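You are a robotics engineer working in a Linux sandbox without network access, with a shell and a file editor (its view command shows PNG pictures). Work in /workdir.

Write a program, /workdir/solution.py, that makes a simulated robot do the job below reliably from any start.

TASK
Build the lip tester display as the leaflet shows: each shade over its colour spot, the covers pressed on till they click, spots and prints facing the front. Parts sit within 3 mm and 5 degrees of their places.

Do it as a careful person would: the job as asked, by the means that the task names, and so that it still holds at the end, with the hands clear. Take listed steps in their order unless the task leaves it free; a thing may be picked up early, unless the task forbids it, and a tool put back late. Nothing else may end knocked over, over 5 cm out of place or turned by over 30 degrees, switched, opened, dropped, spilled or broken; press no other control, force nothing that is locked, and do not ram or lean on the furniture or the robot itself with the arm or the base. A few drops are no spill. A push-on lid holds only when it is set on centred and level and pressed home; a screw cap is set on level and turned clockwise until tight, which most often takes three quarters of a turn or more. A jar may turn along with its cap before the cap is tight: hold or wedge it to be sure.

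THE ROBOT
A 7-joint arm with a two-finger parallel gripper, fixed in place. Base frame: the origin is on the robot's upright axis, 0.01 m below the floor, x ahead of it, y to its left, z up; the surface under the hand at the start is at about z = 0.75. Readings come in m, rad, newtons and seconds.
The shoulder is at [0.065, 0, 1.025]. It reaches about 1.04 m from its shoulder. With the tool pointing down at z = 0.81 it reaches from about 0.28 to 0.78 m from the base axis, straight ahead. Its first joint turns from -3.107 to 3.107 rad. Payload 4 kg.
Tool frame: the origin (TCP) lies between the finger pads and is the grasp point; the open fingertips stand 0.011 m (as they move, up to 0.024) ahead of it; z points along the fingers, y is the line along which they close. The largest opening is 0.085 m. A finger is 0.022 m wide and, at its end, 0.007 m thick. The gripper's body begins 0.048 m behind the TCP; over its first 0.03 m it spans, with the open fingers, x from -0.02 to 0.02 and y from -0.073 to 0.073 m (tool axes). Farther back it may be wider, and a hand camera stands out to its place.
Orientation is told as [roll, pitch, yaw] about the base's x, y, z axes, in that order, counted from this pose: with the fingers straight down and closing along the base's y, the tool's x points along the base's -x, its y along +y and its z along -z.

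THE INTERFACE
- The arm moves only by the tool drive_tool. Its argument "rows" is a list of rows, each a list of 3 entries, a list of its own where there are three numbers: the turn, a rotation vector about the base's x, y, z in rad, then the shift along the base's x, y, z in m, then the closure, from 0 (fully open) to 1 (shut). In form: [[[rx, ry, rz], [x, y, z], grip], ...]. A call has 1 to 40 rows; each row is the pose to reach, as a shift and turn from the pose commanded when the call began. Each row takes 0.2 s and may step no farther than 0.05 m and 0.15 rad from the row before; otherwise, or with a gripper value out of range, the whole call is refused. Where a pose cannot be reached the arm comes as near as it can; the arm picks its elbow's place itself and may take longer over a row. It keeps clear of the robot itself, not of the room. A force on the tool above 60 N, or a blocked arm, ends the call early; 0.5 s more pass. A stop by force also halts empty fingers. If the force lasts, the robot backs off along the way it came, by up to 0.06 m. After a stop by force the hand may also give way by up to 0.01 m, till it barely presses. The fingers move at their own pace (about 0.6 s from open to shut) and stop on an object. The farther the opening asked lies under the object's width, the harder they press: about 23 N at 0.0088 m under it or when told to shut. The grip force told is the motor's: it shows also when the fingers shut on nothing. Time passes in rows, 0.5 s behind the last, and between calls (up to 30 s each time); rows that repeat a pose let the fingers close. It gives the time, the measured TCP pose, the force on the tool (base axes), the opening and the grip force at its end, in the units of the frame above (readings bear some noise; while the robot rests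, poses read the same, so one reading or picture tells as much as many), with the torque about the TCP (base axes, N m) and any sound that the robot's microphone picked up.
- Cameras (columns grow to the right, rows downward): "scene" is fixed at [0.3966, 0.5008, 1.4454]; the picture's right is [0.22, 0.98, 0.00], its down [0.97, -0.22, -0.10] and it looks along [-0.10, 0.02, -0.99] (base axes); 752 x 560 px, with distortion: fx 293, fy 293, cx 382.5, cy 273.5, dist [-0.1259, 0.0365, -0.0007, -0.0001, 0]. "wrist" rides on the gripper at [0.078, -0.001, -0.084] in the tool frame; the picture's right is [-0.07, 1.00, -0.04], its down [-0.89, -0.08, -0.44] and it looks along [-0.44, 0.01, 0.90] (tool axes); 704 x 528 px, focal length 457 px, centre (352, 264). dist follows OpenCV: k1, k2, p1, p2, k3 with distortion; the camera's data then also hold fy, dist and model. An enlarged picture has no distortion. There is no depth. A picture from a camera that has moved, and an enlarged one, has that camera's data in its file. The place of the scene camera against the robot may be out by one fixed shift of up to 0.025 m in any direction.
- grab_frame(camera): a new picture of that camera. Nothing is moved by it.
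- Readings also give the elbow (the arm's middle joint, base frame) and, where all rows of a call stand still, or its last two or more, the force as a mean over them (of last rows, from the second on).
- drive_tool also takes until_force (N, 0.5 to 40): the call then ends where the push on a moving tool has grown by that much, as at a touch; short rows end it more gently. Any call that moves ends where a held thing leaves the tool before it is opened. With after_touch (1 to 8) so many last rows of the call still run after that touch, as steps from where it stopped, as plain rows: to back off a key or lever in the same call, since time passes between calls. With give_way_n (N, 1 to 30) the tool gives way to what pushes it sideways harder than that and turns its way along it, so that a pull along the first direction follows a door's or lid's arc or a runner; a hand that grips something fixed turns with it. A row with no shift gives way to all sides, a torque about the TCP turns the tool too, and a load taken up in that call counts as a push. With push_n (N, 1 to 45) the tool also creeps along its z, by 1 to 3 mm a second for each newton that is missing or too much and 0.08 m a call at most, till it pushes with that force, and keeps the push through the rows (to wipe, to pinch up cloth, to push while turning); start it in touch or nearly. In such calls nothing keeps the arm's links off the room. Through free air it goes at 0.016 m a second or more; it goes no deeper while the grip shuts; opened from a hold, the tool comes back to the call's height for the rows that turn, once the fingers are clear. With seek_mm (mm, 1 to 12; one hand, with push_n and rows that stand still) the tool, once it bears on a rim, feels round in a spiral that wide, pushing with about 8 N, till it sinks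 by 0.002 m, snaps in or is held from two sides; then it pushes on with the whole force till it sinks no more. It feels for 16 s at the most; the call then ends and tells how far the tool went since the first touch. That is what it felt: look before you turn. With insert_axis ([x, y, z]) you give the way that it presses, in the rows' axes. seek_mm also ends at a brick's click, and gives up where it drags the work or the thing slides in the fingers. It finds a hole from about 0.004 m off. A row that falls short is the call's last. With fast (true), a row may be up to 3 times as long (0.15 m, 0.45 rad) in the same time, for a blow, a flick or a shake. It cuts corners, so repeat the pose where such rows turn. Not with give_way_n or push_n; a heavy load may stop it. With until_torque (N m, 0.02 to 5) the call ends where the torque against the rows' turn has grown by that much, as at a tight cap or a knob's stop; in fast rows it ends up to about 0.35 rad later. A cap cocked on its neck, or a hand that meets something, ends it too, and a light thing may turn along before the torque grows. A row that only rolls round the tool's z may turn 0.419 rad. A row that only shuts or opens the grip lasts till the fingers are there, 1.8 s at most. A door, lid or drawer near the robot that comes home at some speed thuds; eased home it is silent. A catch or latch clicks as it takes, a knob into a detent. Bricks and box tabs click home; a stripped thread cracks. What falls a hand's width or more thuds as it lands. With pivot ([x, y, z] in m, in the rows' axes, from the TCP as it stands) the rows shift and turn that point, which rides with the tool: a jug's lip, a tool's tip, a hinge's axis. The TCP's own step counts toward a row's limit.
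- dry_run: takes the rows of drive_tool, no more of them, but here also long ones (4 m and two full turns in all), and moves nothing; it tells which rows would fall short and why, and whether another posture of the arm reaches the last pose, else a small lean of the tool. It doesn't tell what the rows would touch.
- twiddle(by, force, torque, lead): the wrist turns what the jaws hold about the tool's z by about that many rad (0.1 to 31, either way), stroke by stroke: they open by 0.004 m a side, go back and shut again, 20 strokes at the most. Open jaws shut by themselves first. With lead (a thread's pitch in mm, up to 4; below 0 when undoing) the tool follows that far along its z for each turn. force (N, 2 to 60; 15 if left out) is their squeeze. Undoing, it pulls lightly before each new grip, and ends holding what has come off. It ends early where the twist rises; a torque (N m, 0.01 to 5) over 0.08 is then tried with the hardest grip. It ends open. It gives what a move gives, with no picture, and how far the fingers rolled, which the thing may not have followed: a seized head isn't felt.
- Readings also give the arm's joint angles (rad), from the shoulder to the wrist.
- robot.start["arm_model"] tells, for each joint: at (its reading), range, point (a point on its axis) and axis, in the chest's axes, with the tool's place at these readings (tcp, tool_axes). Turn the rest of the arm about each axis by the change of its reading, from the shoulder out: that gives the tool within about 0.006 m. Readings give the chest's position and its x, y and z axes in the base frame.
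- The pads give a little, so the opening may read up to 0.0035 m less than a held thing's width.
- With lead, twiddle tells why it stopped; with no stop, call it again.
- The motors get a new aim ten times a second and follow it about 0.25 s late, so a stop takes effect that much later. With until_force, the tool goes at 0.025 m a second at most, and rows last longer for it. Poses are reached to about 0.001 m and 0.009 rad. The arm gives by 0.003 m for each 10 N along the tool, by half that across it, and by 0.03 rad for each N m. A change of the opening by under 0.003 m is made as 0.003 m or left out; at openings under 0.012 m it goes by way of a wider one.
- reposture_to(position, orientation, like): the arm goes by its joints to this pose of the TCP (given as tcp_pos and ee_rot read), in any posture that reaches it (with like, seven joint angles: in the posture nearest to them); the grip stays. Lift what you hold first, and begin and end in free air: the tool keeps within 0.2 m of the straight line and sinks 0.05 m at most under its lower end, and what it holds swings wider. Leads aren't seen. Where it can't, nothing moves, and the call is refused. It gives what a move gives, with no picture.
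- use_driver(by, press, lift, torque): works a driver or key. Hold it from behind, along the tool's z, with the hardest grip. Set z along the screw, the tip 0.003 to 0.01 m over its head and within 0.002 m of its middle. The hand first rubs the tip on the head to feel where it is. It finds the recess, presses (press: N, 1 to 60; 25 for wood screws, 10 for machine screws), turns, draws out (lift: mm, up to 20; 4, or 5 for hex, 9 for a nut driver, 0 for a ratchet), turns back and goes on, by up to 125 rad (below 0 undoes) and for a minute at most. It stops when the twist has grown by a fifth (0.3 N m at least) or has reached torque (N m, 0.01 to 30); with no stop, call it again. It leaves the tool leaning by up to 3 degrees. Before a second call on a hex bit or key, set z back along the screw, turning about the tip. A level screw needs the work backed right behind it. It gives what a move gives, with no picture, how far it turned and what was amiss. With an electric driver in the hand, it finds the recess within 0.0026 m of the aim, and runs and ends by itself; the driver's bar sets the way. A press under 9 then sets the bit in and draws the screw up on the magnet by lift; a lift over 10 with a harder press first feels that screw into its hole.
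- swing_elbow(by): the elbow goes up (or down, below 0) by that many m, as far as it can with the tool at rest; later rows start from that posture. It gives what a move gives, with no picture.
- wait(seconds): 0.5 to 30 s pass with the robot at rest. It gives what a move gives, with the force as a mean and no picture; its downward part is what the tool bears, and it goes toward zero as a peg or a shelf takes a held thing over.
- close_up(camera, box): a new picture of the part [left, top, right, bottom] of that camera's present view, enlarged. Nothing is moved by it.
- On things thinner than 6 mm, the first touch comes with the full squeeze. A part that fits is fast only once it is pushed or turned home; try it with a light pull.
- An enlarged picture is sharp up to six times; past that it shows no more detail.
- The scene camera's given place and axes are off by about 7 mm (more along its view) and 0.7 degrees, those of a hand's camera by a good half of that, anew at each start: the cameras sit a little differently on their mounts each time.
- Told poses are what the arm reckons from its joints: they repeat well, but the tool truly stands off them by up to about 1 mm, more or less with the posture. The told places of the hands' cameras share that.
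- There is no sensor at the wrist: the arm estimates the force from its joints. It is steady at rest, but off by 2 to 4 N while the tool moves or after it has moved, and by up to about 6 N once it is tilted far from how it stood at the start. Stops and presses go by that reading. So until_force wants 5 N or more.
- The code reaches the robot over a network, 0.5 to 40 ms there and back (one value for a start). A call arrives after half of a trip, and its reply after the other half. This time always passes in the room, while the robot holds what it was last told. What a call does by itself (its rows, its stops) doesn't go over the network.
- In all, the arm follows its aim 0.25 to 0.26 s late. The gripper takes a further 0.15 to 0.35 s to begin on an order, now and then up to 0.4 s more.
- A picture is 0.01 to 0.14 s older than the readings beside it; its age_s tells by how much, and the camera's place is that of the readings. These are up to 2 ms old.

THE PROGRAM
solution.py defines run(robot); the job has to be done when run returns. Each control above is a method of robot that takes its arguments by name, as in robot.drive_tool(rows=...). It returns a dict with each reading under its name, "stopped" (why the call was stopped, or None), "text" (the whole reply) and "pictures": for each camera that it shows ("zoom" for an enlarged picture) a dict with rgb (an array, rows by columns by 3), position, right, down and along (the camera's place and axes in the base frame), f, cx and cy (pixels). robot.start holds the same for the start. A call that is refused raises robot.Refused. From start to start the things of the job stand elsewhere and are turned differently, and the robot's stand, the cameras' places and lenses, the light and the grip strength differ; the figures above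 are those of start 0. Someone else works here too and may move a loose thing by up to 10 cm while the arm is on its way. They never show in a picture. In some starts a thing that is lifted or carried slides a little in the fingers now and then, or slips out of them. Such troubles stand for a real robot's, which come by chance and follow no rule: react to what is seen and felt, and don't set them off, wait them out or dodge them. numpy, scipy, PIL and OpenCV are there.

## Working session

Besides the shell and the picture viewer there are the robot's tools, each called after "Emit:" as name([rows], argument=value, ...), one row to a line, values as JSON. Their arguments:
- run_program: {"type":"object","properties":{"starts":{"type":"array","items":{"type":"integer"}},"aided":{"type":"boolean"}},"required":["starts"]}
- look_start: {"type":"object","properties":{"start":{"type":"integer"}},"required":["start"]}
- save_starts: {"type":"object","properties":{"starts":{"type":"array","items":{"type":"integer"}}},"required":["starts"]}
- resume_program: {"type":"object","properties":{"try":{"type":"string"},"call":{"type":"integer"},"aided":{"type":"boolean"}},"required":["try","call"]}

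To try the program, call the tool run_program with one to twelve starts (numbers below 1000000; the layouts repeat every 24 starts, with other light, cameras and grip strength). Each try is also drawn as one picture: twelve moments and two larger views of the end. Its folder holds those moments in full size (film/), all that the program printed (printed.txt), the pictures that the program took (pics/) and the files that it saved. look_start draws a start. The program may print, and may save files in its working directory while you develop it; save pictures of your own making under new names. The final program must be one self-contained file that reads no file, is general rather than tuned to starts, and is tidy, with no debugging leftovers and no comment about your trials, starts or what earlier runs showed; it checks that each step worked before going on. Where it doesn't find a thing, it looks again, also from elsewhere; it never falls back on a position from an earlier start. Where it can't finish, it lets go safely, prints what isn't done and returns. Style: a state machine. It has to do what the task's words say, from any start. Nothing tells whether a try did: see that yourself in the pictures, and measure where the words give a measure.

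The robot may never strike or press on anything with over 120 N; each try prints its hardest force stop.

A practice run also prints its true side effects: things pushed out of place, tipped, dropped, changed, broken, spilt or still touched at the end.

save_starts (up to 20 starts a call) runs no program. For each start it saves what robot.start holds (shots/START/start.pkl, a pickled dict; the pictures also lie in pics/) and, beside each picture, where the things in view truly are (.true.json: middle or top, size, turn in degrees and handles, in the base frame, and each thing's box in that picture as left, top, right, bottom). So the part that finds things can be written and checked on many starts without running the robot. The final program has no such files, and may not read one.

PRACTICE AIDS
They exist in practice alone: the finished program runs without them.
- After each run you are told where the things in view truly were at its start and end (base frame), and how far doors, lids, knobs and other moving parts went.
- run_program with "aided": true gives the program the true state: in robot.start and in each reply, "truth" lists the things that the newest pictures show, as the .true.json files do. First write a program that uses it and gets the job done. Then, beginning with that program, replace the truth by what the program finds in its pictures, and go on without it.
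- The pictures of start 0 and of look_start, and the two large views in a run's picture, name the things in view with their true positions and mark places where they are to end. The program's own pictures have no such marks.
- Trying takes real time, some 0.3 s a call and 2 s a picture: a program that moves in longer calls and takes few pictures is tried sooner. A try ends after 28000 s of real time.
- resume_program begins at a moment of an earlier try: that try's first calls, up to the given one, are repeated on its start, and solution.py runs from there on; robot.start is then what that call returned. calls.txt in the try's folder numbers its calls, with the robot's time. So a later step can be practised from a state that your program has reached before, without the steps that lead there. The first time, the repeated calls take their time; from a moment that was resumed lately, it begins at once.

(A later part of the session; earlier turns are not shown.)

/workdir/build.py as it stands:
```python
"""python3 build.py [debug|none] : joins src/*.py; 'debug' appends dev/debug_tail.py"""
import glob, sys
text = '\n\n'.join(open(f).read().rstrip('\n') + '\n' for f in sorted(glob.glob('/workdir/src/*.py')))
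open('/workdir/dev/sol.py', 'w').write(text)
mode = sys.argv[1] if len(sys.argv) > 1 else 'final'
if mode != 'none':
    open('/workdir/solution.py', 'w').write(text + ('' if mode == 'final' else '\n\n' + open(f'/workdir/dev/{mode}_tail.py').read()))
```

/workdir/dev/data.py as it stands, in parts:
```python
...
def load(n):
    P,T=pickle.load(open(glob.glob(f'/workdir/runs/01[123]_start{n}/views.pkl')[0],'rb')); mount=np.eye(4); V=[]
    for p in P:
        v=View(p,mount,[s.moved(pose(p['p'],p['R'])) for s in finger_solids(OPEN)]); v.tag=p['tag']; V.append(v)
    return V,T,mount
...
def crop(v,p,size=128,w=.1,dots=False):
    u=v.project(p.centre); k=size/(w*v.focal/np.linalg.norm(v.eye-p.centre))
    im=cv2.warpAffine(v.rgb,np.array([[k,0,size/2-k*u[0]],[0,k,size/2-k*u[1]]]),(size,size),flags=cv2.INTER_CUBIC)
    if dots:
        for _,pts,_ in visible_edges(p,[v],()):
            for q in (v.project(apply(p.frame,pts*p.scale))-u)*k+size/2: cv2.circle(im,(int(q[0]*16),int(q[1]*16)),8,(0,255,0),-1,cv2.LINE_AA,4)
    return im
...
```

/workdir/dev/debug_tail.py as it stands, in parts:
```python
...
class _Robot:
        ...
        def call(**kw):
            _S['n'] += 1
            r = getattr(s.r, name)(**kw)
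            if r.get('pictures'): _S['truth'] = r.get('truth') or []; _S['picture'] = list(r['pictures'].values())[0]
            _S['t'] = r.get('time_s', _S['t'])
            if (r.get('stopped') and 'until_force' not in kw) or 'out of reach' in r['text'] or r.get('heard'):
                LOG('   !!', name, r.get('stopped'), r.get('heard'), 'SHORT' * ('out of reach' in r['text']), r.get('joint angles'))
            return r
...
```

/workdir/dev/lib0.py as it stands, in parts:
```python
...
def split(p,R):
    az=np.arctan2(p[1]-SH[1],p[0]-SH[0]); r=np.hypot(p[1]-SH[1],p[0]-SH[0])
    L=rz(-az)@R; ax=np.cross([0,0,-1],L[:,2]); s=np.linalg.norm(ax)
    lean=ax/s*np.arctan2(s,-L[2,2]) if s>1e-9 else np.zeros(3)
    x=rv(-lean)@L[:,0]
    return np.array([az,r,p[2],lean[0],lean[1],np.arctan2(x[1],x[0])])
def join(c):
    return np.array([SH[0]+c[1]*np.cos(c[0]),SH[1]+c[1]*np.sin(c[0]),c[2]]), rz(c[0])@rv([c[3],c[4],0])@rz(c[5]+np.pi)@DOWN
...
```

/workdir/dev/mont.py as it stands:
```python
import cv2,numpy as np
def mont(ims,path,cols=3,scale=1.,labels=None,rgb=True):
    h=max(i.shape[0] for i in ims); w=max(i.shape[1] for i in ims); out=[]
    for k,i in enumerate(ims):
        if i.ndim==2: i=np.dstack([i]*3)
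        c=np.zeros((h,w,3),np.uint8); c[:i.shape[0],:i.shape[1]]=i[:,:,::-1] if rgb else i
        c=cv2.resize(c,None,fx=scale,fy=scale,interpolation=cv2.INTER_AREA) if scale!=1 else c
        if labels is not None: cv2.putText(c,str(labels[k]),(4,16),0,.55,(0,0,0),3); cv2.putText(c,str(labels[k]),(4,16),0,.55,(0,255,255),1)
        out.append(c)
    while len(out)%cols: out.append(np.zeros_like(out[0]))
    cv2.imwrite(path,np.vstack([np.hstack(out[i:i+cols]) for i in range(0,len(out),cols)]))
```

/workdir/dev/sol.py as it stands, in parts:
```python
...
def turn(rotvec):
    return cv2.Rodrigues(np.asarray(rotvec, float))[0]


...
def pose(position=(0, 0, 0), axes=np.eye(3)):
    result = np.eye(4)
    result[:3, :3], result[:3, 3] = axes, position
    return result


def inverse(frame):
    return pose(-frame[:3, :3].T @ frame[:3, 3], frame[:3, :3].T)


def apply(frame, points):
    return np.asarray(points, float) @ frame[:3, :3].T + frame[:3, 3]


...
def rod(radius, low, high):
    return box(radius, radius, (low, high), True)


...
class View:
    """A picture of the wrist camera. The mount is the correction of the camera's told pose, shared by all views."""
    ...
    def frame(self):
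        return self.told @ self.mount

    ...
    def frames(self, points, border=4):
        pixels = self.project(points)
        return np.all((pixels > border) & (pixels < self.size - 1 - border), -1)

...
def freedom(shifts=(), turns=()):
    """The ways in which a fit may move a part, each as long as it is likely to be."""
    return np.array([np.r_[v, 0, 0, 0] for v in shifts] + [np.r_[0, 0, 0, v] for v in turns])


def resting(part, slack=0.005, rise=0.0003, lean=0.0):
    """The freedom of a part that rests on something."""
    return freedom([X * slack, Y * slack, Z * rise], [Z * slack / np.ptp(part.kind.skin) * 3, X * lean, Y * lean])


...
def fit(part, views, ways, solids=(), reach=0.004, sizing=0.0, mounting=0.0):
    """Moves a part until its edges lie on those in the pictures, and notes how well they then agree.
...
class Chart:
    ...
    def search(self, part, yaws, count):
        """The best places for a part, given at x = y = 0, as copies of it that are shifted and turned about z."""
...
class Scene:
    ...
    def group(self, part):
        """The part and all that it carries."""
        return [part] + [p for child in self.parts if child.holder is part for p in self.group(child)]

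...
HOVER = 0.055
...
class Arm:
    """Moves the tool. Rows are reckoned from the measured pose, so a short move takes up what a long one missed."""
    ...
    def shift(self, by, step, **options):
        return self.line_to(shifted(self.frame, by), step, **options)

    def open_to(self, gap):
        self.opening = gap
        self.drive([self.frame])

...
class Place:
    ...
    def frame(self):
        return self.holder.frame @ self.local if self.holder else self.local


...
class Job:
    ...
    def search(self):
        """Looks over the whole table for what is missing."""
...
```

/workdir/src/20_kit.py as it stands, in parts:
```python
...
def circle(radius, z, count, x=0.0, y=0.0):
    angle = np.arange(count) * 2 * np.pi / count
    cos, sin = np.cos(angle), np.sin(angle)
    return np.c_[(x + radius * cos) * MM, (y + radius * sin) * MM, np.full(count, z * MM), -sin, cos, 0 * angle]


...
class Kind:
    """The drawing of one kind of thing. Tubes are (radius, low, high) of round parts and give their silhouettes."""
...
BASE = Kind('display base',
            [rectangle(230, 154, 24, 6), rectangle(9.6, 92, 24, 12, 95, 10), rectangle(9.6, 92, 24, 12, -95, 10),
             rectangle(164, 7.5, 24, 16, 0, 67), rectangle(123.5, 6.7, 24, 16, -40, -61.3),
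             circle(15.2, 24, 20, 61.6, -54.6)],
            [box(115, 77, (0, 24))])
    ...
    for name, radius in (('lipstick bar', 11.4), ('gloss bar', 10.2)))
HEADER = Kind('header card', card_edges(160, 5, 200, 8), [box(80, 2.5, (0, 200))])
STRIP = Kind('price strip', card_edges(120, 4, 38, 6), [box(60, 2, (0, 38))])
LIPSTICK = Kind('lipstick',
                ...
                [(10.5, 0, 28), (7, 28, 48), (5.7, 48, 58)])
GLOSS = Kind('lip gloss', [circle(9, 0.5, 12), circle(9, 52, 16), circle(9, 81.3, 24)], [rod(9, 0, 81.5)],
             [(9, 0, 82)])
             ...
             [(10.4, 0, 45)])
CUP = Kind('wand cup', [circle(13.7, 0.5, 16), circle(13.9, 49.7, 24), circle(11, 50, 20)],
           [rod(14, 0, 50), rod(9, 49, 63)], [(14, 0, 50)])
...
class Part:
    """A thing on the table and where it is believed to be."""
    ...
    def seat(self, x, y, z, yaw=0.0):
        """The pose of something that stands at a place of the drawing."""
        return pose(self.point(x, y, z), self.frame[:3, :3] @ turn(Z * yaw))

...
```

```bash
cd /workdir; grep -v "refit inspect\|study\|refit review\|refit follow" runs/017_start13/log.txt | cut -c1-190 | head -75
```

```text
  32   54 base 0.91 scale 1.020 err[ 1.7 -0.3 -0.6] yaw -0.7 tilt 0
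  46   91 calib 0.93 scale 1.019 20 err[ 1.  -0.5 -0.7] yaw -0.6 tilt 0 [2.  1.6 3.7] [-4.9  9.4  1.4] clutter Bo
  76  133   look_over 3 []
 128  196 CHOOSE side panel (95, 10, 8) cost 0.8 width 8 tilt 0 [ 0.  18.3 79.3] lean 0
 130  201   refit approach side panel  1 0.93 d [-0.7 -0.1  0. ] err[ 0.9 -0.8 -1.1] yaw -0.3 tilt 0
 133  204   refit pick side panel  1 0.90 d [-0.3 -0.1 -0. ] err[ 0.6 -0.9 -1.1] yaw -0.2 tilt 0
 135  205   closed: belief err[-1.4  0.5  0.4] yaw -0.2 tilt 0 F [1.4, -0.6, 0.1]
 136  207   picked gap 7.9 q [ 0.7  1.2 -1.2  0.7  1.1  1.6  0.7]
 139  217   in hand: belief err[ 1.7  0.2 -0. ] yaw -0.6 tilt 0 | fit 0.94 [-0.2 -0.6 -0.2] -0.1 q [ 0.6  1.2 -1.   0.4  0.9  1.6 -1.8]
 139  217   refit align display base  1 0.89 d [ 0.1  0.8 -0. ] err[ 1.1  0.3 -0.7] yaw -0.6 tilt 0
 142  223    down [ 0.2 -0.3  1.6] F [1.7, -1.4, 0.2]
 145  226   refit check side panel  1 0.91 d [-0.   0.7  0.1] err[ 0.5 -0.6 -1.4] yaw -0.6 tilt 0
 145  226 CHOOSE side panel (-95, 10, 8) cost 0.8 width 48 tilt 24 [ 4.6 21.9 77. ] lean 0
 148  237   refit approach side panel  1 0.91 d [-0.3 -0.5 -0. ] err[ 1.1 -0.9 -1. ] yaw -0.3 tilt 0
 151  240   refit pick side panel  1 0.92 d [ 0.1 -0.4 -0.1] err[ 1.2 -1.3 -1.1] yaw -0.4 tilt 0
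 153  242   closed: belief err[ 0.  -1.2  0.6] yaw -0.5 tilt 0 F [2.1, -0.5, 0.4]
 154  244   picked gap 48.0 q [ 0.6  1.2 -1.2  1.2  1.5  1.3  1.8]
 156  251   in hand: belief err[-0.2  1.  -0.3] yaw -0.7 tilt 1 | fit 0.81 [-0.2 -0.1  0.2] -1.0 q [ 0.4  1.1 -1.   1.   0.7  1.8 -0.5]
 156  251   refit align display base  1 0.95 d [-0.5 -0.2  0.1] err[ 0.5 -0.7 -0.7] yaw -0.5 tilt 0
 159  257    down [0.7 0.1 0.9] F [0.8, -0.7, -0.7]
 162  259   refit check side panel  1 0.90 d [-0.3 -0.7  0.1] err[ 0.5 -0.3 -1.3] yaw -0.3 tilt 0
 162  259 CHOOSE lipstick bar (0, -15, 44) cost 0.1 width 39 tilt 0 [ 0.   0.  26.3] lean 0
 164  264   refit approach lipstick bar  1 0.96 d [ 0.7 -0.1  0.1] err[ 1.  -0.1 -0.8] yaw 0.0 tilt 0
 167  267   refit pick lipstick bar  1 0.95 d [ 0.9 -1.  -0.1] err[ 2.  -1.1 -0.9] yaw 0.0 tilt 0
 169  269   closed: belief err[ 0.4 -0.6  0.8] yaw 0.1 tilt 0 F [0.6, -0.1, -0.5]
 170  271   picked gap 38.9 q [ 0.8  0.7 -0.6  1.9  0.5  0.8 -2.5]
 172  276   in hand: belief err[-0.6  1.8  1. ] yaw 0.2 tilt 1 | fit 0.95 [ 1.7 -0.5  0.6] 0.7 q [ 0.3  1.  -1.   1.1  0.8  1.3 -0.5]
 172  276   refit align display base  1 0.91 d [ 0.4  0.7 -0.3] err[ 1.4  0.2 -1.1] yaw -0.4 tilt 0
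 175  282    down [-0.6  0.3  0.6] F [1.0, -2.5, 0.1]
 178  284   refit check lipstick bar  1 0.92 d [-0.5  1.3  0. ] err[-0.1 -1.1 -0.9] yaw -0.3 tilt 0
 178  284 CHOOSE gloss bar (0, 31.5, 84) cost 0.1 width 39 tilt 0 [ 0.   0.  26.3] lean 0
 180  288   refit approach gloss bar  1 0.94 d [ 0.5  0.8 -0. ] err[ 1.5  0.5 -0.9] yaw -0.0 tilt 0
 183  292   refit pick gloss bar  1 0.94 d [ 0.8 -1.7 -0.2] err[ 2.3 -1.2 -1.2] yaw -0.2 tilt 0
 185  294   closed: belief err[ 0.8 -1.2  1.7] yaw 0.3 tilt 0 F [-0.3, -1.2, 0.2]
 186  296   picked gap 38.9 q [ 0.9  0.9 -0.5  1.4  0.5  1.  -2.6]
 188  301   in hand: belief err[0.5 1.  1.5] yaw 0.4 tilt 0 | fit 0.85 [-0.5 -0.4  0.9] 1.7 q [ 0.4  1.  -1.   1.1  0.8  1.4 -0.5]
 188  301   refit align display base  1 0.89 d [ 0.3  0.8 -0. ] err[ 1.3  0.3 -0.7] yaw -0.5 tilt 0
 191  306    down [ 0.5  0.3 -0.6] F [0.4, 1.4, -0.1]
 194  309   refit check gloss bar  1 0.91 d [-0.6  1.  -0. ] err[ 0.5 -0.3 -0.2] yaw -0.4 tilt 0
 194  309 CHOOSE lipstick (60, 0, 5) cost 0.1 width 21 tilt 0 [ 0.   0.  40.4] lean 0
 196  312   refit approach lipstick  1 0.89 d [-0.2  0.1 -0. ] err[-0.1 -0.3 -0.5] yaw - tilt 0
 199  315   refit pick lipstick  1 0.88 d [ 0.2 -0.1  0. ] err[ 0.1 -0.5 -0.5] yaw - tilt 0
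 201  316   closed: belief err[-0.2  0.9  0.7] yaw - tilt 0 F [-0.5, -1.3, 0.1]
 202  318   picked gap 20.9 q [-0.1  0.8 -0.9  1.7  0.8  1.  -0.7]
 204  322   in hand: belief err[1.6 0.7 0.2] yaw - tilt 0 | fit 0.76 [ 0.6 -0.5 -2.4] -0.4 q [ 0.5  1.1 -0.6  0.8  0.5  1.4 -1.5]
 204  322   refit align lipstick bar  1 0.96 d [-0.4  1.8 -0. ] err[ 1.1  0.4 -0.9] yaw -0.4 tilt 0
 207  328    down [0.2 0.2 0. ] F [0.9, -2.1, 0.5]
 210  331   refit check lipstick  1 0.81 d [-0.7  2.7  0. ] err[ 0.7 -0.8 -0.8] yaw - tilt 0
 210  331 CHOOSE lipstick (20, 0, 5) cost 0.3 width 21 tilt 5 [ 1.2  0.  41.3] lean 0
 212  334   refit approach lipstick  1 0.86 d [ 0.1  0.  -0. ] err[-0.2 -0.7 -0.5] yaw - tilt 0
 215  338   refit pick lipstick  1 0.85 d [-0.4  0.3 -0. ] err[-0.6 -0.4 -0.5] yaw - tilt 0
 217  339   closed: belief err[ 0.7  0.8 -0.1] yaw - tilt 0 F [-0.1, -1.7, 0.9]
 218  341   picked gap 21.1 q [ 0.   1.1 -0.8  0.9  0.7  1.3 -0.4]
 220  345   in hand: belief err[-0.6  0.2 -0. ] yaw - tilt 0 | fit 0.84 [ 0.9 -0.3 -1.3] -0.1 q [ 0.2  1.1 -1.   1.1  0.8  1.4  0.6]
 220  345   refit align lipstick bar  1 0.91 d [-0.6  1.6  0. ] err[-0.1 -0.8 -0.9] yaw -0.5 tilt 0
 223  351    down [0.1 0.1 0.8] F [0.7, -0.4, 0.8]
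 226  354   refit check lipstick  1 0.82 d [-0.8  1.6  0. ] err[-0.4 -1.2 -0.9] yaw - tilt 0
 226  354 CHOOSE lipstick (-20, 0, 5) cost 0.3 width 21 tilt 5 [ 1.2  0.  41.3] lean 0
 228  358   refit approach lipstick  1 0.91 d [0.1 0.1 0. ] err[ 0.4 -0.7 -0.5] yaw - tilt 0
 231  362   refit pick lipstick  1 0.90 d [-0.1  0.   0. ] err[ 0.4 -0.7 -0.5] yaw - tilt 0
 233  363   closed: belief err[-0.1  0.6  0.1] yaw - tilt 0 F [0.7, -1.9, 3.5]
 234  365   picked gap 21.1 q [-0.5  0.6 -0.7  1.9  0.6  0.7 -0.5]
 236  370   in hand: belief err[-0.9  0.1 -0. ] yaw - tilt 1 | fit 0.78 [ 2.  -0.4 -1.9] -0.7 q [ 0.2  1.  -1.   1.3  0.8  1.3  0.5]
 236  370   refit align lipstick bar  1 0.83 d [-0.4  1.1  0. ] err[ 0.1 -1.4 -0.9] yaw -0.6 tilt 0
 239  376    down [0.7 0.2 0.4] F [1.1, -0.5, 2.2]
 242  378   refit check lipstick  1 0.88 d [-0.5  1.4  0. ] err[-0.  -1.7 -0.9] yaw - tilt 0
 242  378 CHOOSE lipstick (-60, 0, 5) cost 0.3 width 21 tilt 5 [ 1.2  0.  41.3] lean 0
 244  382   refit approach lipstick  1 0.84 d [-0.   0.2 -0. ] err[-0.1 -1.2 -0.5] yaw - tilt 0
 247  386   refit pick lipstick  1 0.89 d [ 0.1 -0.1 -0. ] err[-0.  -1.3 -0.5] yaw - tilt 0
 249  387   closed: belief err[-0.3  0.8  0.5] yaw - tilt 0 F [0.9, -0.4, 0.9]
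 250  389   picked gap 21.1 q [ 0.2  1.1 -0.7  0.9  0.7  1.2 -0.3]
 252  393   in hand: belief err[-1.7  0.4  0.6] yaw - tilt 0 | fit 0.81 [ 1.8 -0.5 -2.1] -0.6 q [ 0.1  0.9 -1.1  1.4  0.8  1.2  0.5]
 252  393   refit align lipstick bar  1 0.83 d [-1.6  0.7  0. ] err[-1.1 -1.8 -0.9] yaw -0.6 tilt 0
 255  399    down [0.6 0.  0.3] F [-1.4, -1.0, 0.3]
 258  402   refit check lipstick  1 0.79 d [-1.5  1.3  0. ] err[ 0.1 -1.2 -0.9] yaw - tilt 0
```

View /workdir/runs/017_start13/film.png

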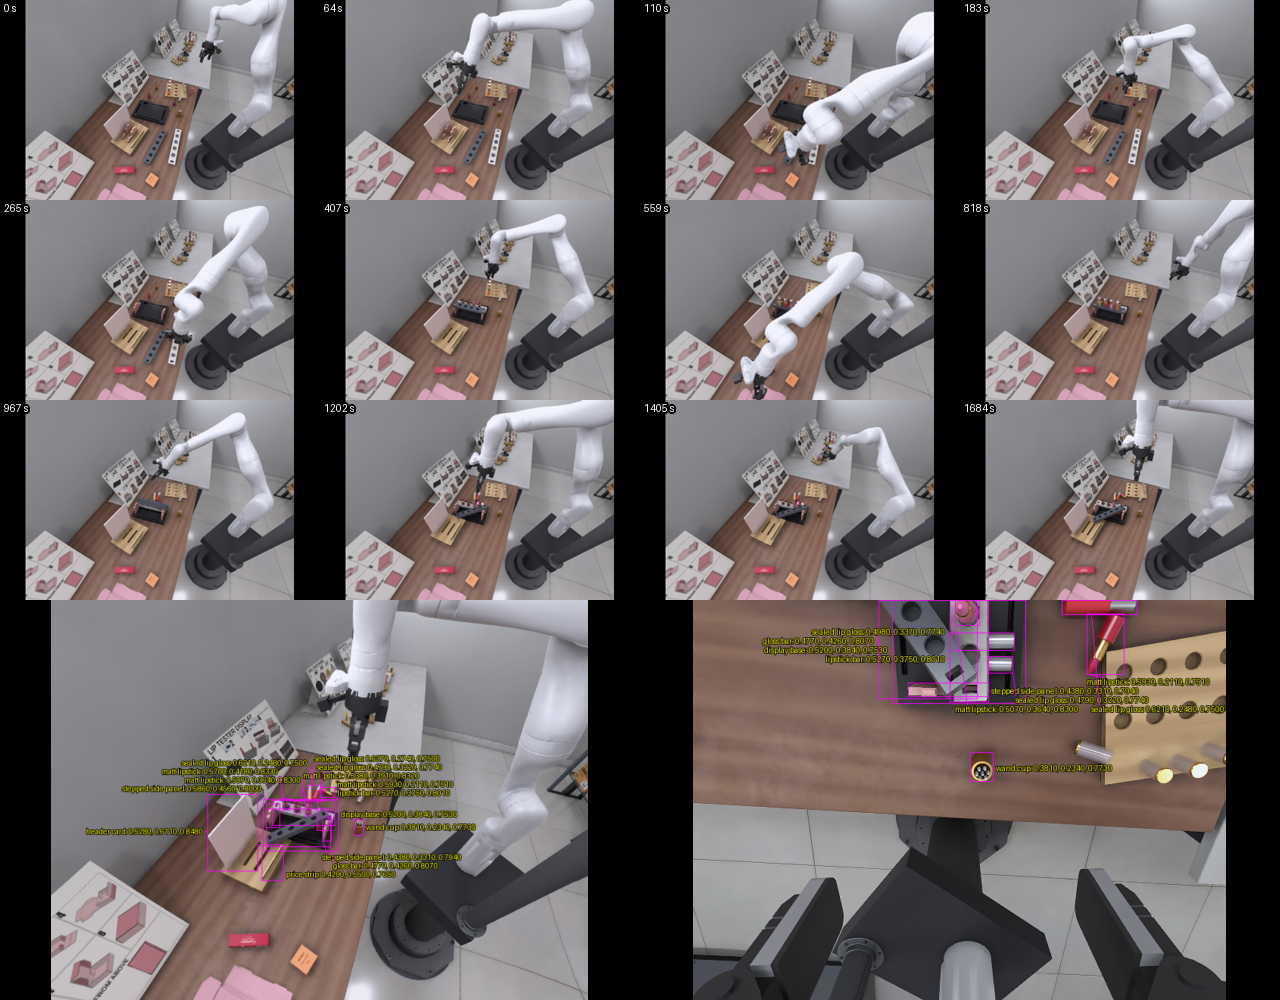

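```bash
cd /workdir && cat > dev/sum.py <<'EOF'
"""python3 dev/sum.py runs/017* : one short token per transfer, full lines for anything odd"""
import sys,re
import numpy as np
def vec(s): return np.array(re.search(r'\[([^\]]*)\]',s).group(1).replace(',',' ').split(),float)
for d in sys.argv[1:]:
    out=[d.split('/')[-1]]; 
    for l in open(d+'/log.txt'):
        l=l.rstrip(); b=l[10:].strip(); n=l[:4].strip()
        if b.startswith('calib'): out.append(b[:22]+b[b.index(' clutter'):])
        elif b.startswith('CHOOSE'):
            nm=b[7:re.search(r' \(| None',b).start()]; c=float(re.search(r'cost (\S+)',b).group(1)); t=re.search(r'tilt (\S+)',b).group(1)
            out.append('|'+{'side panel':'P','lipstick bar':'W','gloss bar':'B','lipstick':'L','lip gloss':'G','cover':'C','wand cup':'U','price strip':'S','header card':'H'}[nm]+(f'{c}/{t}' if c>1.2 else ''))
        elif b.startswith('refit') and b.split()[1] in('approach','pick','align','check'):
            m=float(re.search(r' (\d\.\d\d) d',b).group(1)); dd=np.linalg.norm(vec(b))
            if m<.68 or dd>3: out.append(f'{b.split()[1][:2]}@{n}:{m}/{dd:.0f}')
        elif b.startswith('in hand') and 'err' in b[:24]:
            e=vec(b); t=int(re.search(r'tilt (\d+)',b).group(1))
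            if np.abs(e).max()>2.5 or t>2: out.append(f'slid@{n}{e.tolist()}t{t}')
        elif b.startswith('down') or b.startswith('seek'):
            z=vec(b)[2]
            if z>2.2 or z<-2 or b[0]=='s': out.append(f'{b[:4]}{z:.0f}')
        elif b.startswith('pressed'): out.append('snap' if 'snap' in b else f'NOSNAP@{n}')
        elif b.startswith('TROUBLE') or b.startswith('NOTE'): out.append(f'\n   @{n} {b[:130]}\n  ')
        elif b.startswith('!!') and 'snap' not in b and 'sank' not in b: out.append(f'!!@{n} {b[3:110]}')
        elif b.startswith('real'): out.append(l[:10]+b)
        elif 'Error' in l: out.append(l)
    print(' '.join(out))
EOF
python3 dev/sum.py runs/017*; grep -n "refit follow\|refit review" runs/017_start13/log.txt | cut -c1-120 | sed -n 1,30p
```

```text
017_start13 calib 0.93 scale 1.019 clutter Bo |P |P |W |B |L |L |L |L |G |G |G |G 
   @374 TROUBLE search a cover is missing -> recover tcp [ 95.3 533.6 885.8] gap 85.2
   
   @430 TROUBLE search a cover is missing -> recover tcp [158.7 855.  852. ] gap 85.2
   
   @491 TROUBLE search a cover is missing -> recover tcp [131.5 850.7 851.5] gap 85.2
   
   @547 TROUBLE search a cover is missing -> recover tcp [187.2 765.7 873.4] gap 85.2
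   
   @679 TROUBLE search a side panel is missing -> recover tcp [587.   49.1 900.1] gap 85.2
   
   @755 TROUBLE search a side panel is missing -> recover tcp [ 372.  -318.3  882. ] gap 85.2
   
   @827 TROUBLE search a side panel is missing -> recover tcp [ 832.2 -276.1  848.4] gap 85.2
   
   @901 TROUBLE search a side panel is missing -> recover tcp [ 98.5 552.9 877.5] gap 85.2
   
   @965 TROUBLE search a side panel is missing -> recover tcp [ 370.2 -318.2  882.1] gap 85.2
   
   @1041 TROUBLE search a side panel is missing -> finish tcp [ 263.5 -366.1  879.3] gap 85.2
   1042 1684 real 1645 cpu 361
017_start14 calib 0.93 scale 1.006 clutter oo |P |P |W |B IndexError: list index out of range  193  296 real 322 cpu 39
017_start18 calib 0.92 scale 0.985 clutter Bo |P |P |W |B |L |L |L |L |G |G |G |G |C snap |C ap@364:0.54/0 pi@367:0.46/1 
   @369 TROUBLE pick the fingers did not close on the cover -> recover tcp [395.5 149.3 812.6] gap 36.3
   
   @462 TROUBLE search a cover is missing -> recover tcp [ 77.  503.4 895.2] gap 85.1
   |C snap |C al@548:0.67/1 snap |C down5 NOSNAP@589 ch@591:0.23/2 
   @595 TROUBLE check the cover does not sit in its place -> recover tcp [499.8 190.2 966.8] gap 0.0
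   |C al@677:0.44/3 down21 seek1 snap |U down15 seek14 
   @707 TROUBLE insert the wand cup does not go in -> recover tcp [428.1 227.9 837. ] gap 27.6
   ValueError: list.remove(x): x not in list  729 1136 real 1222 cpu 130
017_start3 calib 0.92 scale 0.950 clutter ooB |P |P |W |B |L |L |L |L |G |G |G |G 
   @378 TROUBLE search a cover is missing -> recover tcp [ 35.9 459.7 893.1] gap 85.1
   
   @428 TROUBLE search a cover is missing -> recover tcp [179.7 810.4 867.3] gap 85.1
   !!@451 drive_tool None None SHORT [3.061, -0.967, 1.552, 0.949, 1.211, 1.567, -0.497] !!@452 drive_tool None None SHORT [3.063, -0.942, 1.606, 0.956, 1.161, 1.539, -0.494] 
   @499 TROUBLE search a cover is missing -> recover tcp [374.6 741.  852.5] gap 85.1
   
   @549 TROUBLE search a cover is missing -> recover tcp [596.3 651.  846.9] gap 85.1
   ValueError: list.remove(x): x not in list  601  932 real 915 cpu 123
148: 344  516   refit follow display base  11 0.87 d [-0.   0.1  0. ] err[ 1.  -0.4 -0.7] yaw -0.6 tilt 0
149: 344  516   refit follow display base  11 0.87 d [-0.   0.1  0. ] err[ 1.  -0.4 -0.7] yaw -0.6 tilt 0
150: 344  516   refit follow display base  11 0.54 d [ 1.4 -0.6 -0. ] err[11.4  7.9 -0.7] yaw -0.6 tilt 0
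151: 344  516   refit follow display base  11 0.58 d [ 1.3  0.7 -0. ] err[-9.7 -8.8 -0.7] yaw -0.6 tilt 0
152: 344  516   refit follow panel rack  11 0.98 d [ 0.1 -0.  -0.1] -
153: 344  516   refit follow panel rack  11 0.98 d [0.1 0.  0.1] -
154: 344  516   refit follow panel rack  11 0.56 d [2.  1.2 0. ] -
155: 344  516   refit follow panel rack  11 0.74 d [-0.6  2.4  0.1] -
156: 344  516   refit follow tester tray  11 0.85 d [-0.   0.2  0.2] -
157: 344  516   refit follow tester tray  11 0.85 d [-0.2  0.2  0.2] -
158: 344  516   refit follow tester tray  11 0.38 d [0.2 1.3 0. ] -
159: 344  516   refit follow tester tray  11 0.42 d [1.5 1.4 0.1] -
160: 344  516   refit review price strip  11 0.81 d [-0.1  0.3  0. ] err[ 1.5  0.1 -0.2] yaw -0.2 tilt 0
161: 344  516   refit review side panel  11 0.59 d [-0.6  0.5  0. ] err[-0.1 -0.7 -1.5] yaw -1.0 tilt 0
162: 344  516   refit review side panel  11 0.62 d [-0.6  0.5  0. ] err[ 0.2 -0.  -1.5] yaw -0.5 tilt 0
163: 344  516   refit review header card  11 0.83 d [-0.1 -0.  -0. ] err[ 1.2 -1.  -0.6] yaw -0.1 tilt 0
164: 344  516   refit review lipstick bar  11 0.86 d [-0.3  1.4  0.1] err[ 1.2 -1.  -0.8] yaw 0.3 tilt 0
165: 344  516   refit review gloss bar  11 0.86 d [-0.3  1.7  0.2] err[ 0.7 -0.6  0. ] yaw -0.6 tilt 0
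166: 344  516   refit review lip gloss  11 0.66 d [-0.7  1.3 -0.1] err[ 1.2 -1.  -0.8] yaw - tilt 0
167: 344  516   refit review lip gloss  11 0.68 d [-0.8  1.9  0. ] err[ 0.2 -0.7 -0.7] yaw - tilt 0
168: 344  516   refit review lip gloss  11 0.78 d [-1.1  0.8  0. ] err[ 0.  -0.4 -0.7] yaw - tilt 0
169: 344  516   refit review lip gloss  11 0.72 d [0.4 1.6 0. ] err[ 0.5 -0.3 -0.7] yaw - tilt 0
170: 344  516   refit review cover  11 0.63 d [ 0.1 -0.6  0. ] -
171: 344  516   refit review cover  11 0.68 d [-0.3 -0.6  0. ] -
172: 344  516   refit review cover  11 0.57 d [ 0.1  0.3 -0. ] -
173: 344  516   refit review wand cup  11 0.84 d [-0.1  0.6  0. ] err[-0.4 -0.3 -1.4] yaw - tilt 0
174: 344  516   refit review lipstick  11 0.62 d [-0.8  2.   0.1] err[ 0.6 -1.3 -0.8] yaw - tilt 0
175: 344  516   refit review lipstick  11 0.58 d [-0.4  1.7  0. ] err[ 0.  -1.3 -0.8] yaw - tilt 0
176: 344  516   refit review lipstick  11 0.53 d [-0.9  1.6  0.1] err[ 0.7 -0.8 -0.8] yaw - tilt 0
177: 344  516   refit review lipstick  11 0.51 d [-0.6  1.8  0.1] err[ 0.9 -0.9 -0.8] yaw - tilt 0
```

```bash
cd /workdir && grep -n "cover" runs/017_start18/log.txt | grep -v "review" | cut -d: -f2- | cut -c1-130 | awk '$1<140 || ($1>340 && $1<372) || $1>500' | grep -v "inspect.* 0\.[0-4]" | head -50; sed -n '/^ 69[0-9]/,/^ 707/p' runs/017_start18/log.txt | cut -c1-170; grep "study .* bar" runs/017_start14/log.txt | cut -c1-200; ls runs/017_start18/pics | grep png | tr '\n' ' ' | cut -c1-100; cat runs/017_start18/pics/$(ls runs/017_start18/pics | grep json | tail -1)
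```

```text
  96  155   refit inspect cover  2 0.86 d [0.7 0.7 0.6] -
  96  155   study cover [547.6 101.9 787.1] None -
 100  158   study cover [598.9  45.7 787. ] None -
 104  162   study cover [569.9  78.4 786.9] None -
 108  166   refit inspect cover  2 0.63 d [ 1.4 -1.1 -0. ] -
 108  166   study cover [396.5 149.2 786.3] None -
 341  524   refit pick cover  1 0.87 d [-0.2 -0.1  0. ] -
 362  554   refit check cover  1 0.84 d [ 1.2  1.2 -0. ] -
 362  554 CHOOSE cover (0, 0, 28) cost 0.6 width 21 tilt 0 [ 0.   0.  47.8] lean 0
 364  558   refit approach cover  1 0.54 d [ 0.   0.4 -0. ] -
 367  561   refit pick cover  1 0.46 d [ 0.8  0.4 -0. ] -
 369  564 TROUBLE pick the fingers did not close on the cover -> recover tcp [395.5 149.3 812.6] gap 36.3
 512  784   refit inspect cover lying 3 0.73 d [ 1.4 -0.3  2.3] -
 512  784   study cover [540.2 130.3 775.4] None -
 512  784 CHOOSE cover (0, 0, 28) cost 0.6 width 21 tilt 0 [ 0.   0.  47.8] lean 0
 514  789   refit approach cover  1 0.93 d [ 0.4  0.5 -0. ] -
 517  793   refit pick cover  1 0.87 d [-0.1  0.4  0. ] -
 538  822   refit check cover  1 0.84 d [ 1.8  0.9 -0.1] -
 538  822 CHOOSE cover (0, 0, 28) cost 0.6 width 21 tilt 0 [ 0.   0.  47.8] lean 0
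 540  826   refit approach cover  1 0.81 d [0.4 0.5 0. ] -
 543  830   refit pick cover  1 0.87 d [ 0. -0.  0.] -
 563  858   refit check cover  1 0.84 d [ 0.7  0.5 -0. ] -
 563  858 CHOOSE cover (0, 0, 28) cost 1.1 width 21 tilt 64 [18.1  0.  44.1] lean 0
 565  862   refit approach cover lying 1 0.85 d [ 0.6  0.2 -0. ] -
 568  865   refit pick cover lying 1 0.88 d [ 0.2  0.2 -0.2] -
 591  902   refit check cover  1 0.23 d [ 1.7  0.7 -0. ] -
 595  906 TROUBLE check the cover does not sit in its place -> recover tcp [499.8 190.2 966.8] gap 0.0
 667 1020   refit inspect cover lying 3 0.88 d [-0.2  0.7  0.8] -
 667 1020   refit inspect cover lying 3 0.87 d [-0. -0.  0.] -
 667 1020   study cover [303.8 318.2 761.1] None -
 667 1020 CHOOSE cover (0, 0, 28) cost 0.9 width 21 tilt 75 [-19.4   0.   40.5] lean 0
 669 1024   refit approach cover lying 1 0.84 d [ 0.4 -0.1 -0. ] -
 672 1028   refit pick cover lying 1 0.89 d [-0.1  0.1 -0. ] -
 693 1065   refit check cover  1 0.78 d [-0.3  1.3 -0. ] -
 707 1104 TROUBLE insert the wand cup does not go in -> recover tcp [428.1 227.9 837. ] gap 27.6
 691 1063    !! drive_tool None snap  [0.497, 0.553, -0.086, 1.632, 0.054, 0.949, -0.073]
 691 1063    pressed 0.020 ['snap'] [ 2.7  1.9 -0.5] F [-1.6, -1.9, 33.2]
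 693 1065   refit check cover  1 0.78 d [-0.3  1.3 -0. ] -
 693 1065 CHOOSE wand cup (61.6, -54.6, 8) cost 0.7 width 28 tilt 10 [ 2.4  0.  64.7] lean 0
 695 1068   refit approach wand cup  1 0.80 d [-0.4 -0.3 -0. ] err[-0.3 -0.1 -0.5] yaw - tilt 0
 698 1072   refit pick wand cup  1 0.87 d [-0.2  0.4 -0.1] err[-0.5  0.4 -0.5] yaw - tilt 0
 700 1073   closed: belief err[-1.3 -0.8  1.3] yaw - tilt 0 F [-2.4, 1.5, 2.8]
 701 1075   picked gap 27.6 q [ 0.   0.4 -0.4  2.1 -0.   0.6  0.9]
 703 1082   in hand: belief err[-1.9  0.4  1.1] yaw - tilt 0 | fit 0.81 [ 0.2 -0.   0.2] 0.0 q [ 0.5  0.4 -0.2  2.   0.2  0.6 -0.4]
 703 1082   refit align display base  1 0.79 d [-1.6  1.1  0. ] err[-2.8  0.5 -0.2] yaw -0.5 tilt 0
 706 1087    down [ 0.6  0.3 14.6] F [-1.6, 2.3, 2.1]
 707 1104    seek [ 0.2  1.1 14.5] F [-1.3, -0.5, 9.1]
  64  108   study gloss bar [ 32.1 542.3 751.6] [] err[ 0.1  0.3 -0.4] yaw -0.3 tilt 0
  66  111   study lipstick bar [-62.  532.8 751.6] [] err[ 0.   0.8 -0.4] yaw 0.3 tilt 0
000_scene.png 000_wrist.png 001_wrist.png 005_wrist.png 008_wrist.png 010_wrist.png 012_wrist.png 01
{"position": [0.5822, 0.507, 1.0392], "right": [0.7073, -0.6933, -0.1381], "down": [-0.5957, -0.6897, 0.4117], "along": [-0.3806, -0.2089, -0.9009], "f": 634.6, "cx": 464.2, "cy": 170.6, "age_s": 0.04}
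```

```bash
cd /workdir && cat > dev/pics.py <<'EOF'
"""python3 dev/pics.py run:call[,call..] run:call.. [cols= scale=] -> /tmp/p.png ; picture at or before each call"""
import sys,glob,cv2,json
from mont import mont
def picture_files(run):
    d=glob.glob(f'/workdir/runs/{run}')[0]
    calls=[int(l.split()[0]) for l in open(d+'/calls.txt') if l.split()[0].isdigit() and l.split()[-1] in('grab_frame','close_up')]
    files=sorted([f for f in glob.glob(d+'/pics/*.png') if '/000_' not in f],key=lambda f:int(f.split('/')[-1].split('_')[0]))
    return dict(zip(calls,files))
def picture(run,n):
    P=picture_files(run); f=P[max(c for c in P if c<=n)]
    p=json.load(open(f[:-3]+'json')); p['rgb']=cv2.imread(f)[:,:,::-1].copy(); return p
if __name__=='__main__':
    opt=dict(a.split('=') for a in sys.argv[1:] if '=' in a); ims=[];L=[]
    for a in sys.argv[1:]:
        if '=' in a: continue
        run,cs=a.split(':')
        for c in cs.split(','): ims.append(picture(run,int(c))['rgb']); L.append(run[-2:]+':'+c)
    mont(ims,'/tmp/p.png',int(opt.get('cols',3)),float(opt.get('scale',.55)),L)
EOF
cd dev; ls ../runs/017_start18/pics/*.png | wc -l; grep -c "grab\|close_up" ../runs/017_start18/calls.txt; python3 pics.py 017_start18:574,591,593,677,703,709 017_start14:62,64,66
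```

```text
281
279
```

View /tmp/p.png

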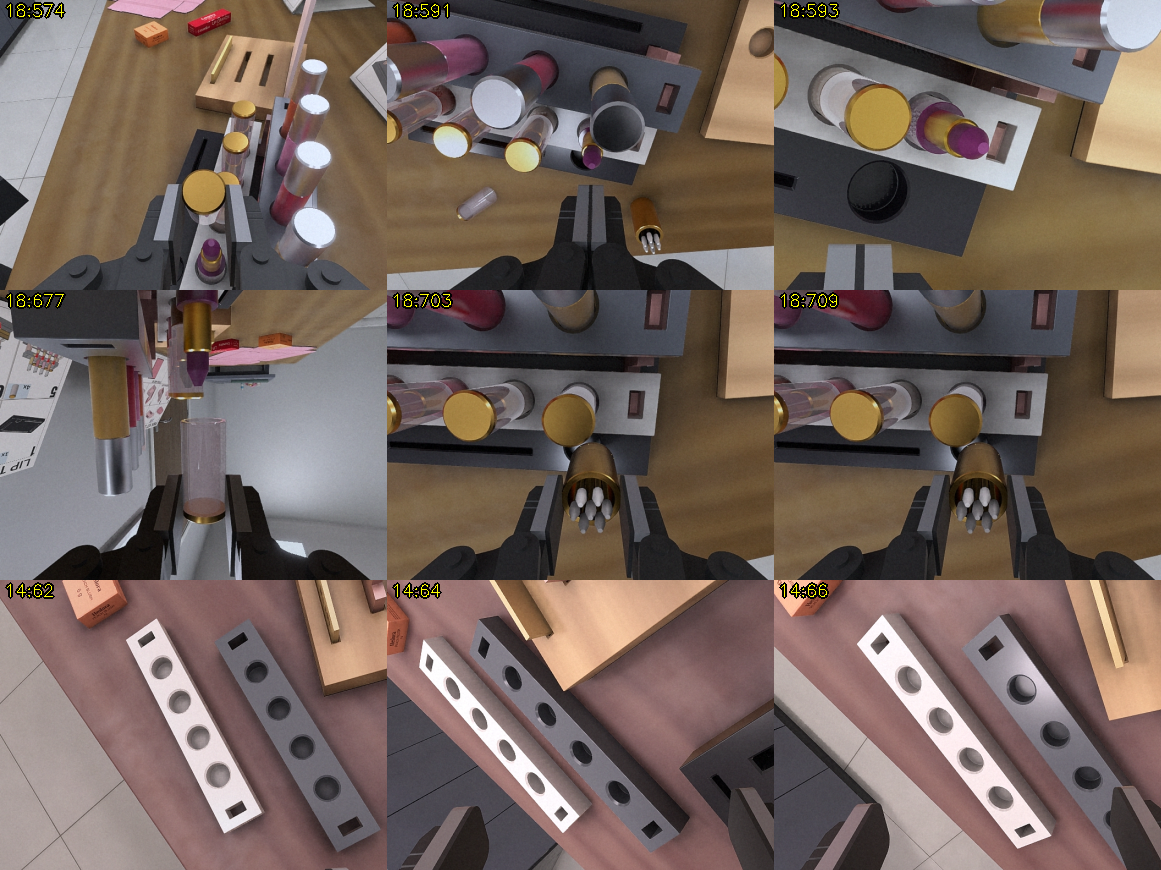

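```bash
cd /workdir/dev && sed -n '/^ 570/,/^ 591/p' ../runs/017_start18/log.txt | cut -c1-150; grep "touch\|pressed" ../runs/017_start18/log.txt | cut -c1-120; sed -n '/^ 675/,/^ 681/p' ../runs/017_start18/log.txt | cut -c1-150
cat > t14.py <<'EOF'
from data import *
from pics import picture
C=pickle.load(open('../runs/017_start18/cases.pkl','rb')); m=C[-1]['mount']; s=C[-1]['scale']
b=Part(BASE,pose([.463,.315,.762-.012*s],turn(Z*np.radians(-73.4))),s)
V=[View(picture('017_start18',n),m) for n in range(26,47,2)]
fit(b,V,resting(b,.003,.003)); print(b.match,b.frame[:3,3])
for r,z in((15.2,24),(14.5,8),(14.4,23)):
    h=Part(Kind('h',[circle(r,0,40)],[rod(1,-2,-1)]),b.seat(61.6,-54.6,z),s)
    fit(h,V,freedom([X*.002,Y*.002,Z*.002]),reach=.0015,sizing=.05); print(h.match,apply(inverse(b.frame),h.frame[:3,3])/s*1e3,r*h.scale/s)
h=Part(CUP,b.seat(61.6,-54.6,-7.5),s)
V+=[View(picture('017_start18',n),m) for n in (593,703)]
ims=[(255*(crop(v,h,280,.06)/255.)**.5).astype(np.uint8) for v in V[-7:] if v.frames(h.centre)]
mont(ims,'/tmp/p.png',4)
EOF
python3 t14.py
```

```text
 570  866   closed: belief - F [-1.4, 1.5, 0.9]
 571  868   picked gap 20.5 q [ 0.2  1.   0.1  1.  -0.2  1.6 -0.2]
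 573  875   in hand: belief - | fit 0.67 [2.5 0.  0.9] 1.4 q [-0.4  1.1 -0.8  1.4 -0.3  1.3  2.1]
 573  875   refit align lipstick  1 0.86 d [2.4 1.4 0. ] err[-0.2 -0.2  0.2] yaw - tilt 0
 576  881    down [-0.6  0.6  5.1] F [-1.8, 3.2, 1.4]
 581  892    touch cost 0.0 [-0.1  0.2 -6.1] F [-0.2, 1.6, 3.7]
 589  899    pressed 0.032 [] [ 5.2  4.2 -7.8] F [-6.7, -1.8, 51.5]
 591  902   refit check cover  1 0.23 d [ 1.7  0.7 -0. ] -
 354  546    touch cost 0.0 [0.4 1.1 1.4] F [-1.9, 0.4, 3.5]
 360  552    pressed 0.024 ['snap'] [ 2.2  1.8 -0.9] F [-4.2, -2.1, 39.4]
 530  814    touch cost 0.0 [ 0.8 -0.2  1.7] F [0.2, 2.1, 4.0]
 536  820    pressed 0.024 ['snap'] [ 2.4  1.1 -0.4] F [-4.2, -3.8, 37.2]
 556  852    touch cost 0.0 [1.5 0.8 1.7] F [-1.2, 4.1, 3.1]
 561  856    pressed 0.020 ['snap'] [ 2.6  2.  -0.5] F [-3.6, -3.3, 31.9]
 581  892    touch cost 0.0 [-0.1  0.2 -6.1] F [-0.2, 1.6, 3.7]
 589  899    pressed 0.032 [] [ 5.2  4.2 -7.8] F [-6.7, -1.8, 51.5]
 686 1058    touch cost 0.0 [1.  0.5 1.6] F [1.4, 0.6, 4.1]
 691 1063    pressed 0.020 ['snap'] [ 2.7  1.9 -0.5] F [-1.6, -1.9, 33.2]
 675 1031   picked gap 20.5 q [ 1.5  0.5  0.5  2.  -0.   0.6 -1.5]
 677 1036   in hand: belief - | fit 0.84 [-0.3 -0.3  0.7] -0.3 q [-0.   1.   0.1  1.4 -1.   1.8 -0.5]
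 677 1036   refit align lipstick  1 0.44 d [-2.4  2.4  0.2] err[-3.9 -1.2  0.4] yaw - tilt 0
 680 1041    down [ 0.2  0.4 21.4] F [-2.0, 2.9, 4.1]
 681 1047    !! drive_tool stopped in row 2: it sank and bears again, or is held from two sides; the commanded pose is now the measured one None  [-0.
0.8816837822024804 [0.46 0.31 0.75]
0.8459200748133735 [ 61.72 -55.05  23.03] 15.088506916540986
0.38330059975117176 [ 61.75 -54.58   9.52] 14.14044193306039
0.833785002523998 [ 61.84 -55.06  22.75] 15.065361556616068
```

View /tmp/p.png

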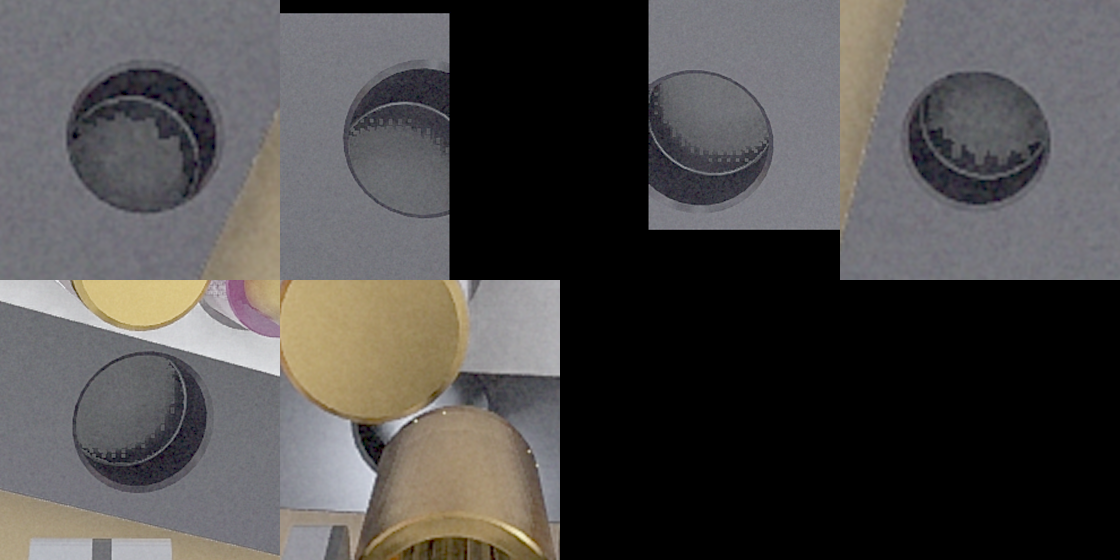

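```bash
cd /workdir && cat > dev/x1_tail.py <<'EOF'
np.set_printoptions(precision=1, suppress=True)
def run(robot):
    robot.start = robot.wait(seconds=0.5)
    arm = Arm(robot); f0 = arm.frame
    def show(tag, pic=True):
        print(tag, (arm.frame - f0)[:3, 3] * 1e3, '%.1f' % (arm.gap * 1e3), arm.force, arm.sounds)
        if pic:
            T = robot.grab_frame(camera='wrist')['truth']
            print('   ', [(t['name'], t['centre'], t['tilt']) for t in T if t['name'] in ('wand cup', 'display base')])
    show('start')
    if arm.gap < 0.024:
        arm.open_to(0.0267); show('open')
        arm.shift(Z * HOVER, 0.012); show('up')
        arm.open_to(0); show('shut')
    else:
        arm.opening = 0
        for i in range(7):
            arm.shift(-Z * 0.003, 0.002); show('push', i in (0, 6))
            if arm.force[2] > 35: break
EOF
python3 build.py x1
```

```text
(no output)
```

Emit:
resume_program(try="017_start18", call=576, aided=true)

```text
start 18: the program ran to its end; ended at 886 s after 8 calls; force stops 0; side effects: none; picture: runs/018_start18/film.png
truly, at the start (base frame, m): display base middle [0.463, 0.315, 0.762], turned -73.0 degrees; stepped side panel middle [0.384, 0.571, 0.798], turned -166.0 degrees; stepped side panel middle [0.347, 0.562, 0.798], turned 14.0 degrees; lipstick bar middle [0.116, 0.459, 0.759], turned 126.0 degrees; gloss bar middle [0.242, 0.442, 0.759], turned -53.0 degrees; header card middle [0.42, 0.58, 0.853], turned 104.0 degrees; price strip middle [0.312, 0.553, 0.773], turned -76.0 degrees; matt lipstick middle [0.361, 0.194, 0.783], turned 43.0 degrees; matt lipstick middle [0.226, 0.334, 0.783], turned 46.0 degrees; matt lipstick middle [0.624, 0.33, 0.783], turned -54.0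 degrees; matt lipstick middle [0.619, 0.417, 0.783], turned -172.0 degrees; sealed lip gloss middle [0.641, 0.187, 0.795], turned -126.0 degrees; sealed lip gloss middle [0.658, 0.148, 0.795], turned -149.0 degrees; sealed lip gloss middle [0.674, 0.11, 0.795], turned 80.0 degrees; sealed lip gloss middle [0.69, 0.072, 0.795], turned -155.0 degrees; wand cup middle [0.392, 0.148, 0.781], turned -135.0 degrees
truly, at the end (base frame, m): display base middle [0.463, 0.315, 0.762], turned -73.0 degrees; stepped side panel middle [0.499, 0.229, 0.801], turned -73.0 degrees; stepped side panel middle [0.446, 0.409, 0.801], turned -73.0 degrees; lipstick bar middle [0.45, 0.312, 0.802], turned -73.0 degrees; gloss bar middle [0.492, 0.325, 0.842], turned -73.0 degrees; header card middle [0.42, 0.58, 0.853], turned 104.0 degrees; price strip middle [0.312, 0.553, 0.773], turned -76.0 degrees; matt lipstick middle [0.433, 0.369, 0.831], turned 43.0 degrees; matt lipstick middle [0.444, 0.331, 0.831], turned -10.0 degrees; matt lipstick middle [0.456, 0.293, 0.831], turned -44.0 degrees; matt lipstick middle [0.467, 0.254, 0.831], turned -167.0 degrees; sealed lip gloss middle [0.475, 0.382, 0.878], turned -54.0 degrees; sealed lip gloss middle [0.487, 0.344, 0.878], turned -72.0 degrees; sealed lip gloss middle [0.498, 0.306, 0.878], turned 157.0 degrees; sealed lip gloss middle [0.509, 0.268, 0.878], turned -93.0 degrees; wand cup middle [0.392, 0.148, 0.781], turned -135.0 degrees
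start [0. 0. 0.] 20.5 [-1.5, 2.9, 1.4] []
    [('display base', [0.463, 0.315, 0.762], 0), ('wand cup', [0.392, 0.148, 0.781], 0)]
open [ 0.2 -0.4 -0.4] 26.9 [-1.2, 1.7, 0.4] []
    [('display base', [0.463, 0.315, 0.762], 0), ('wand cup', [0.392, 0.148, 0.781], 0)]
up [ 0.7 -0.6 55. ] 26.9 [-1.7, 1.4, 0.3] []
    [('display base', [0.463, 0.315, 0.762], 0), ('wand cup', [0.392, 0.148, 0.781], 0)]
shut [ 0.7 -0.4 54.7] 0.0 [-1.3, 0.8, 0.2] []
    [('display base', [0.463, 0.315, 0.762], 0), ('wand cup', [0.392, 0.148, 0.781], 0)]
```

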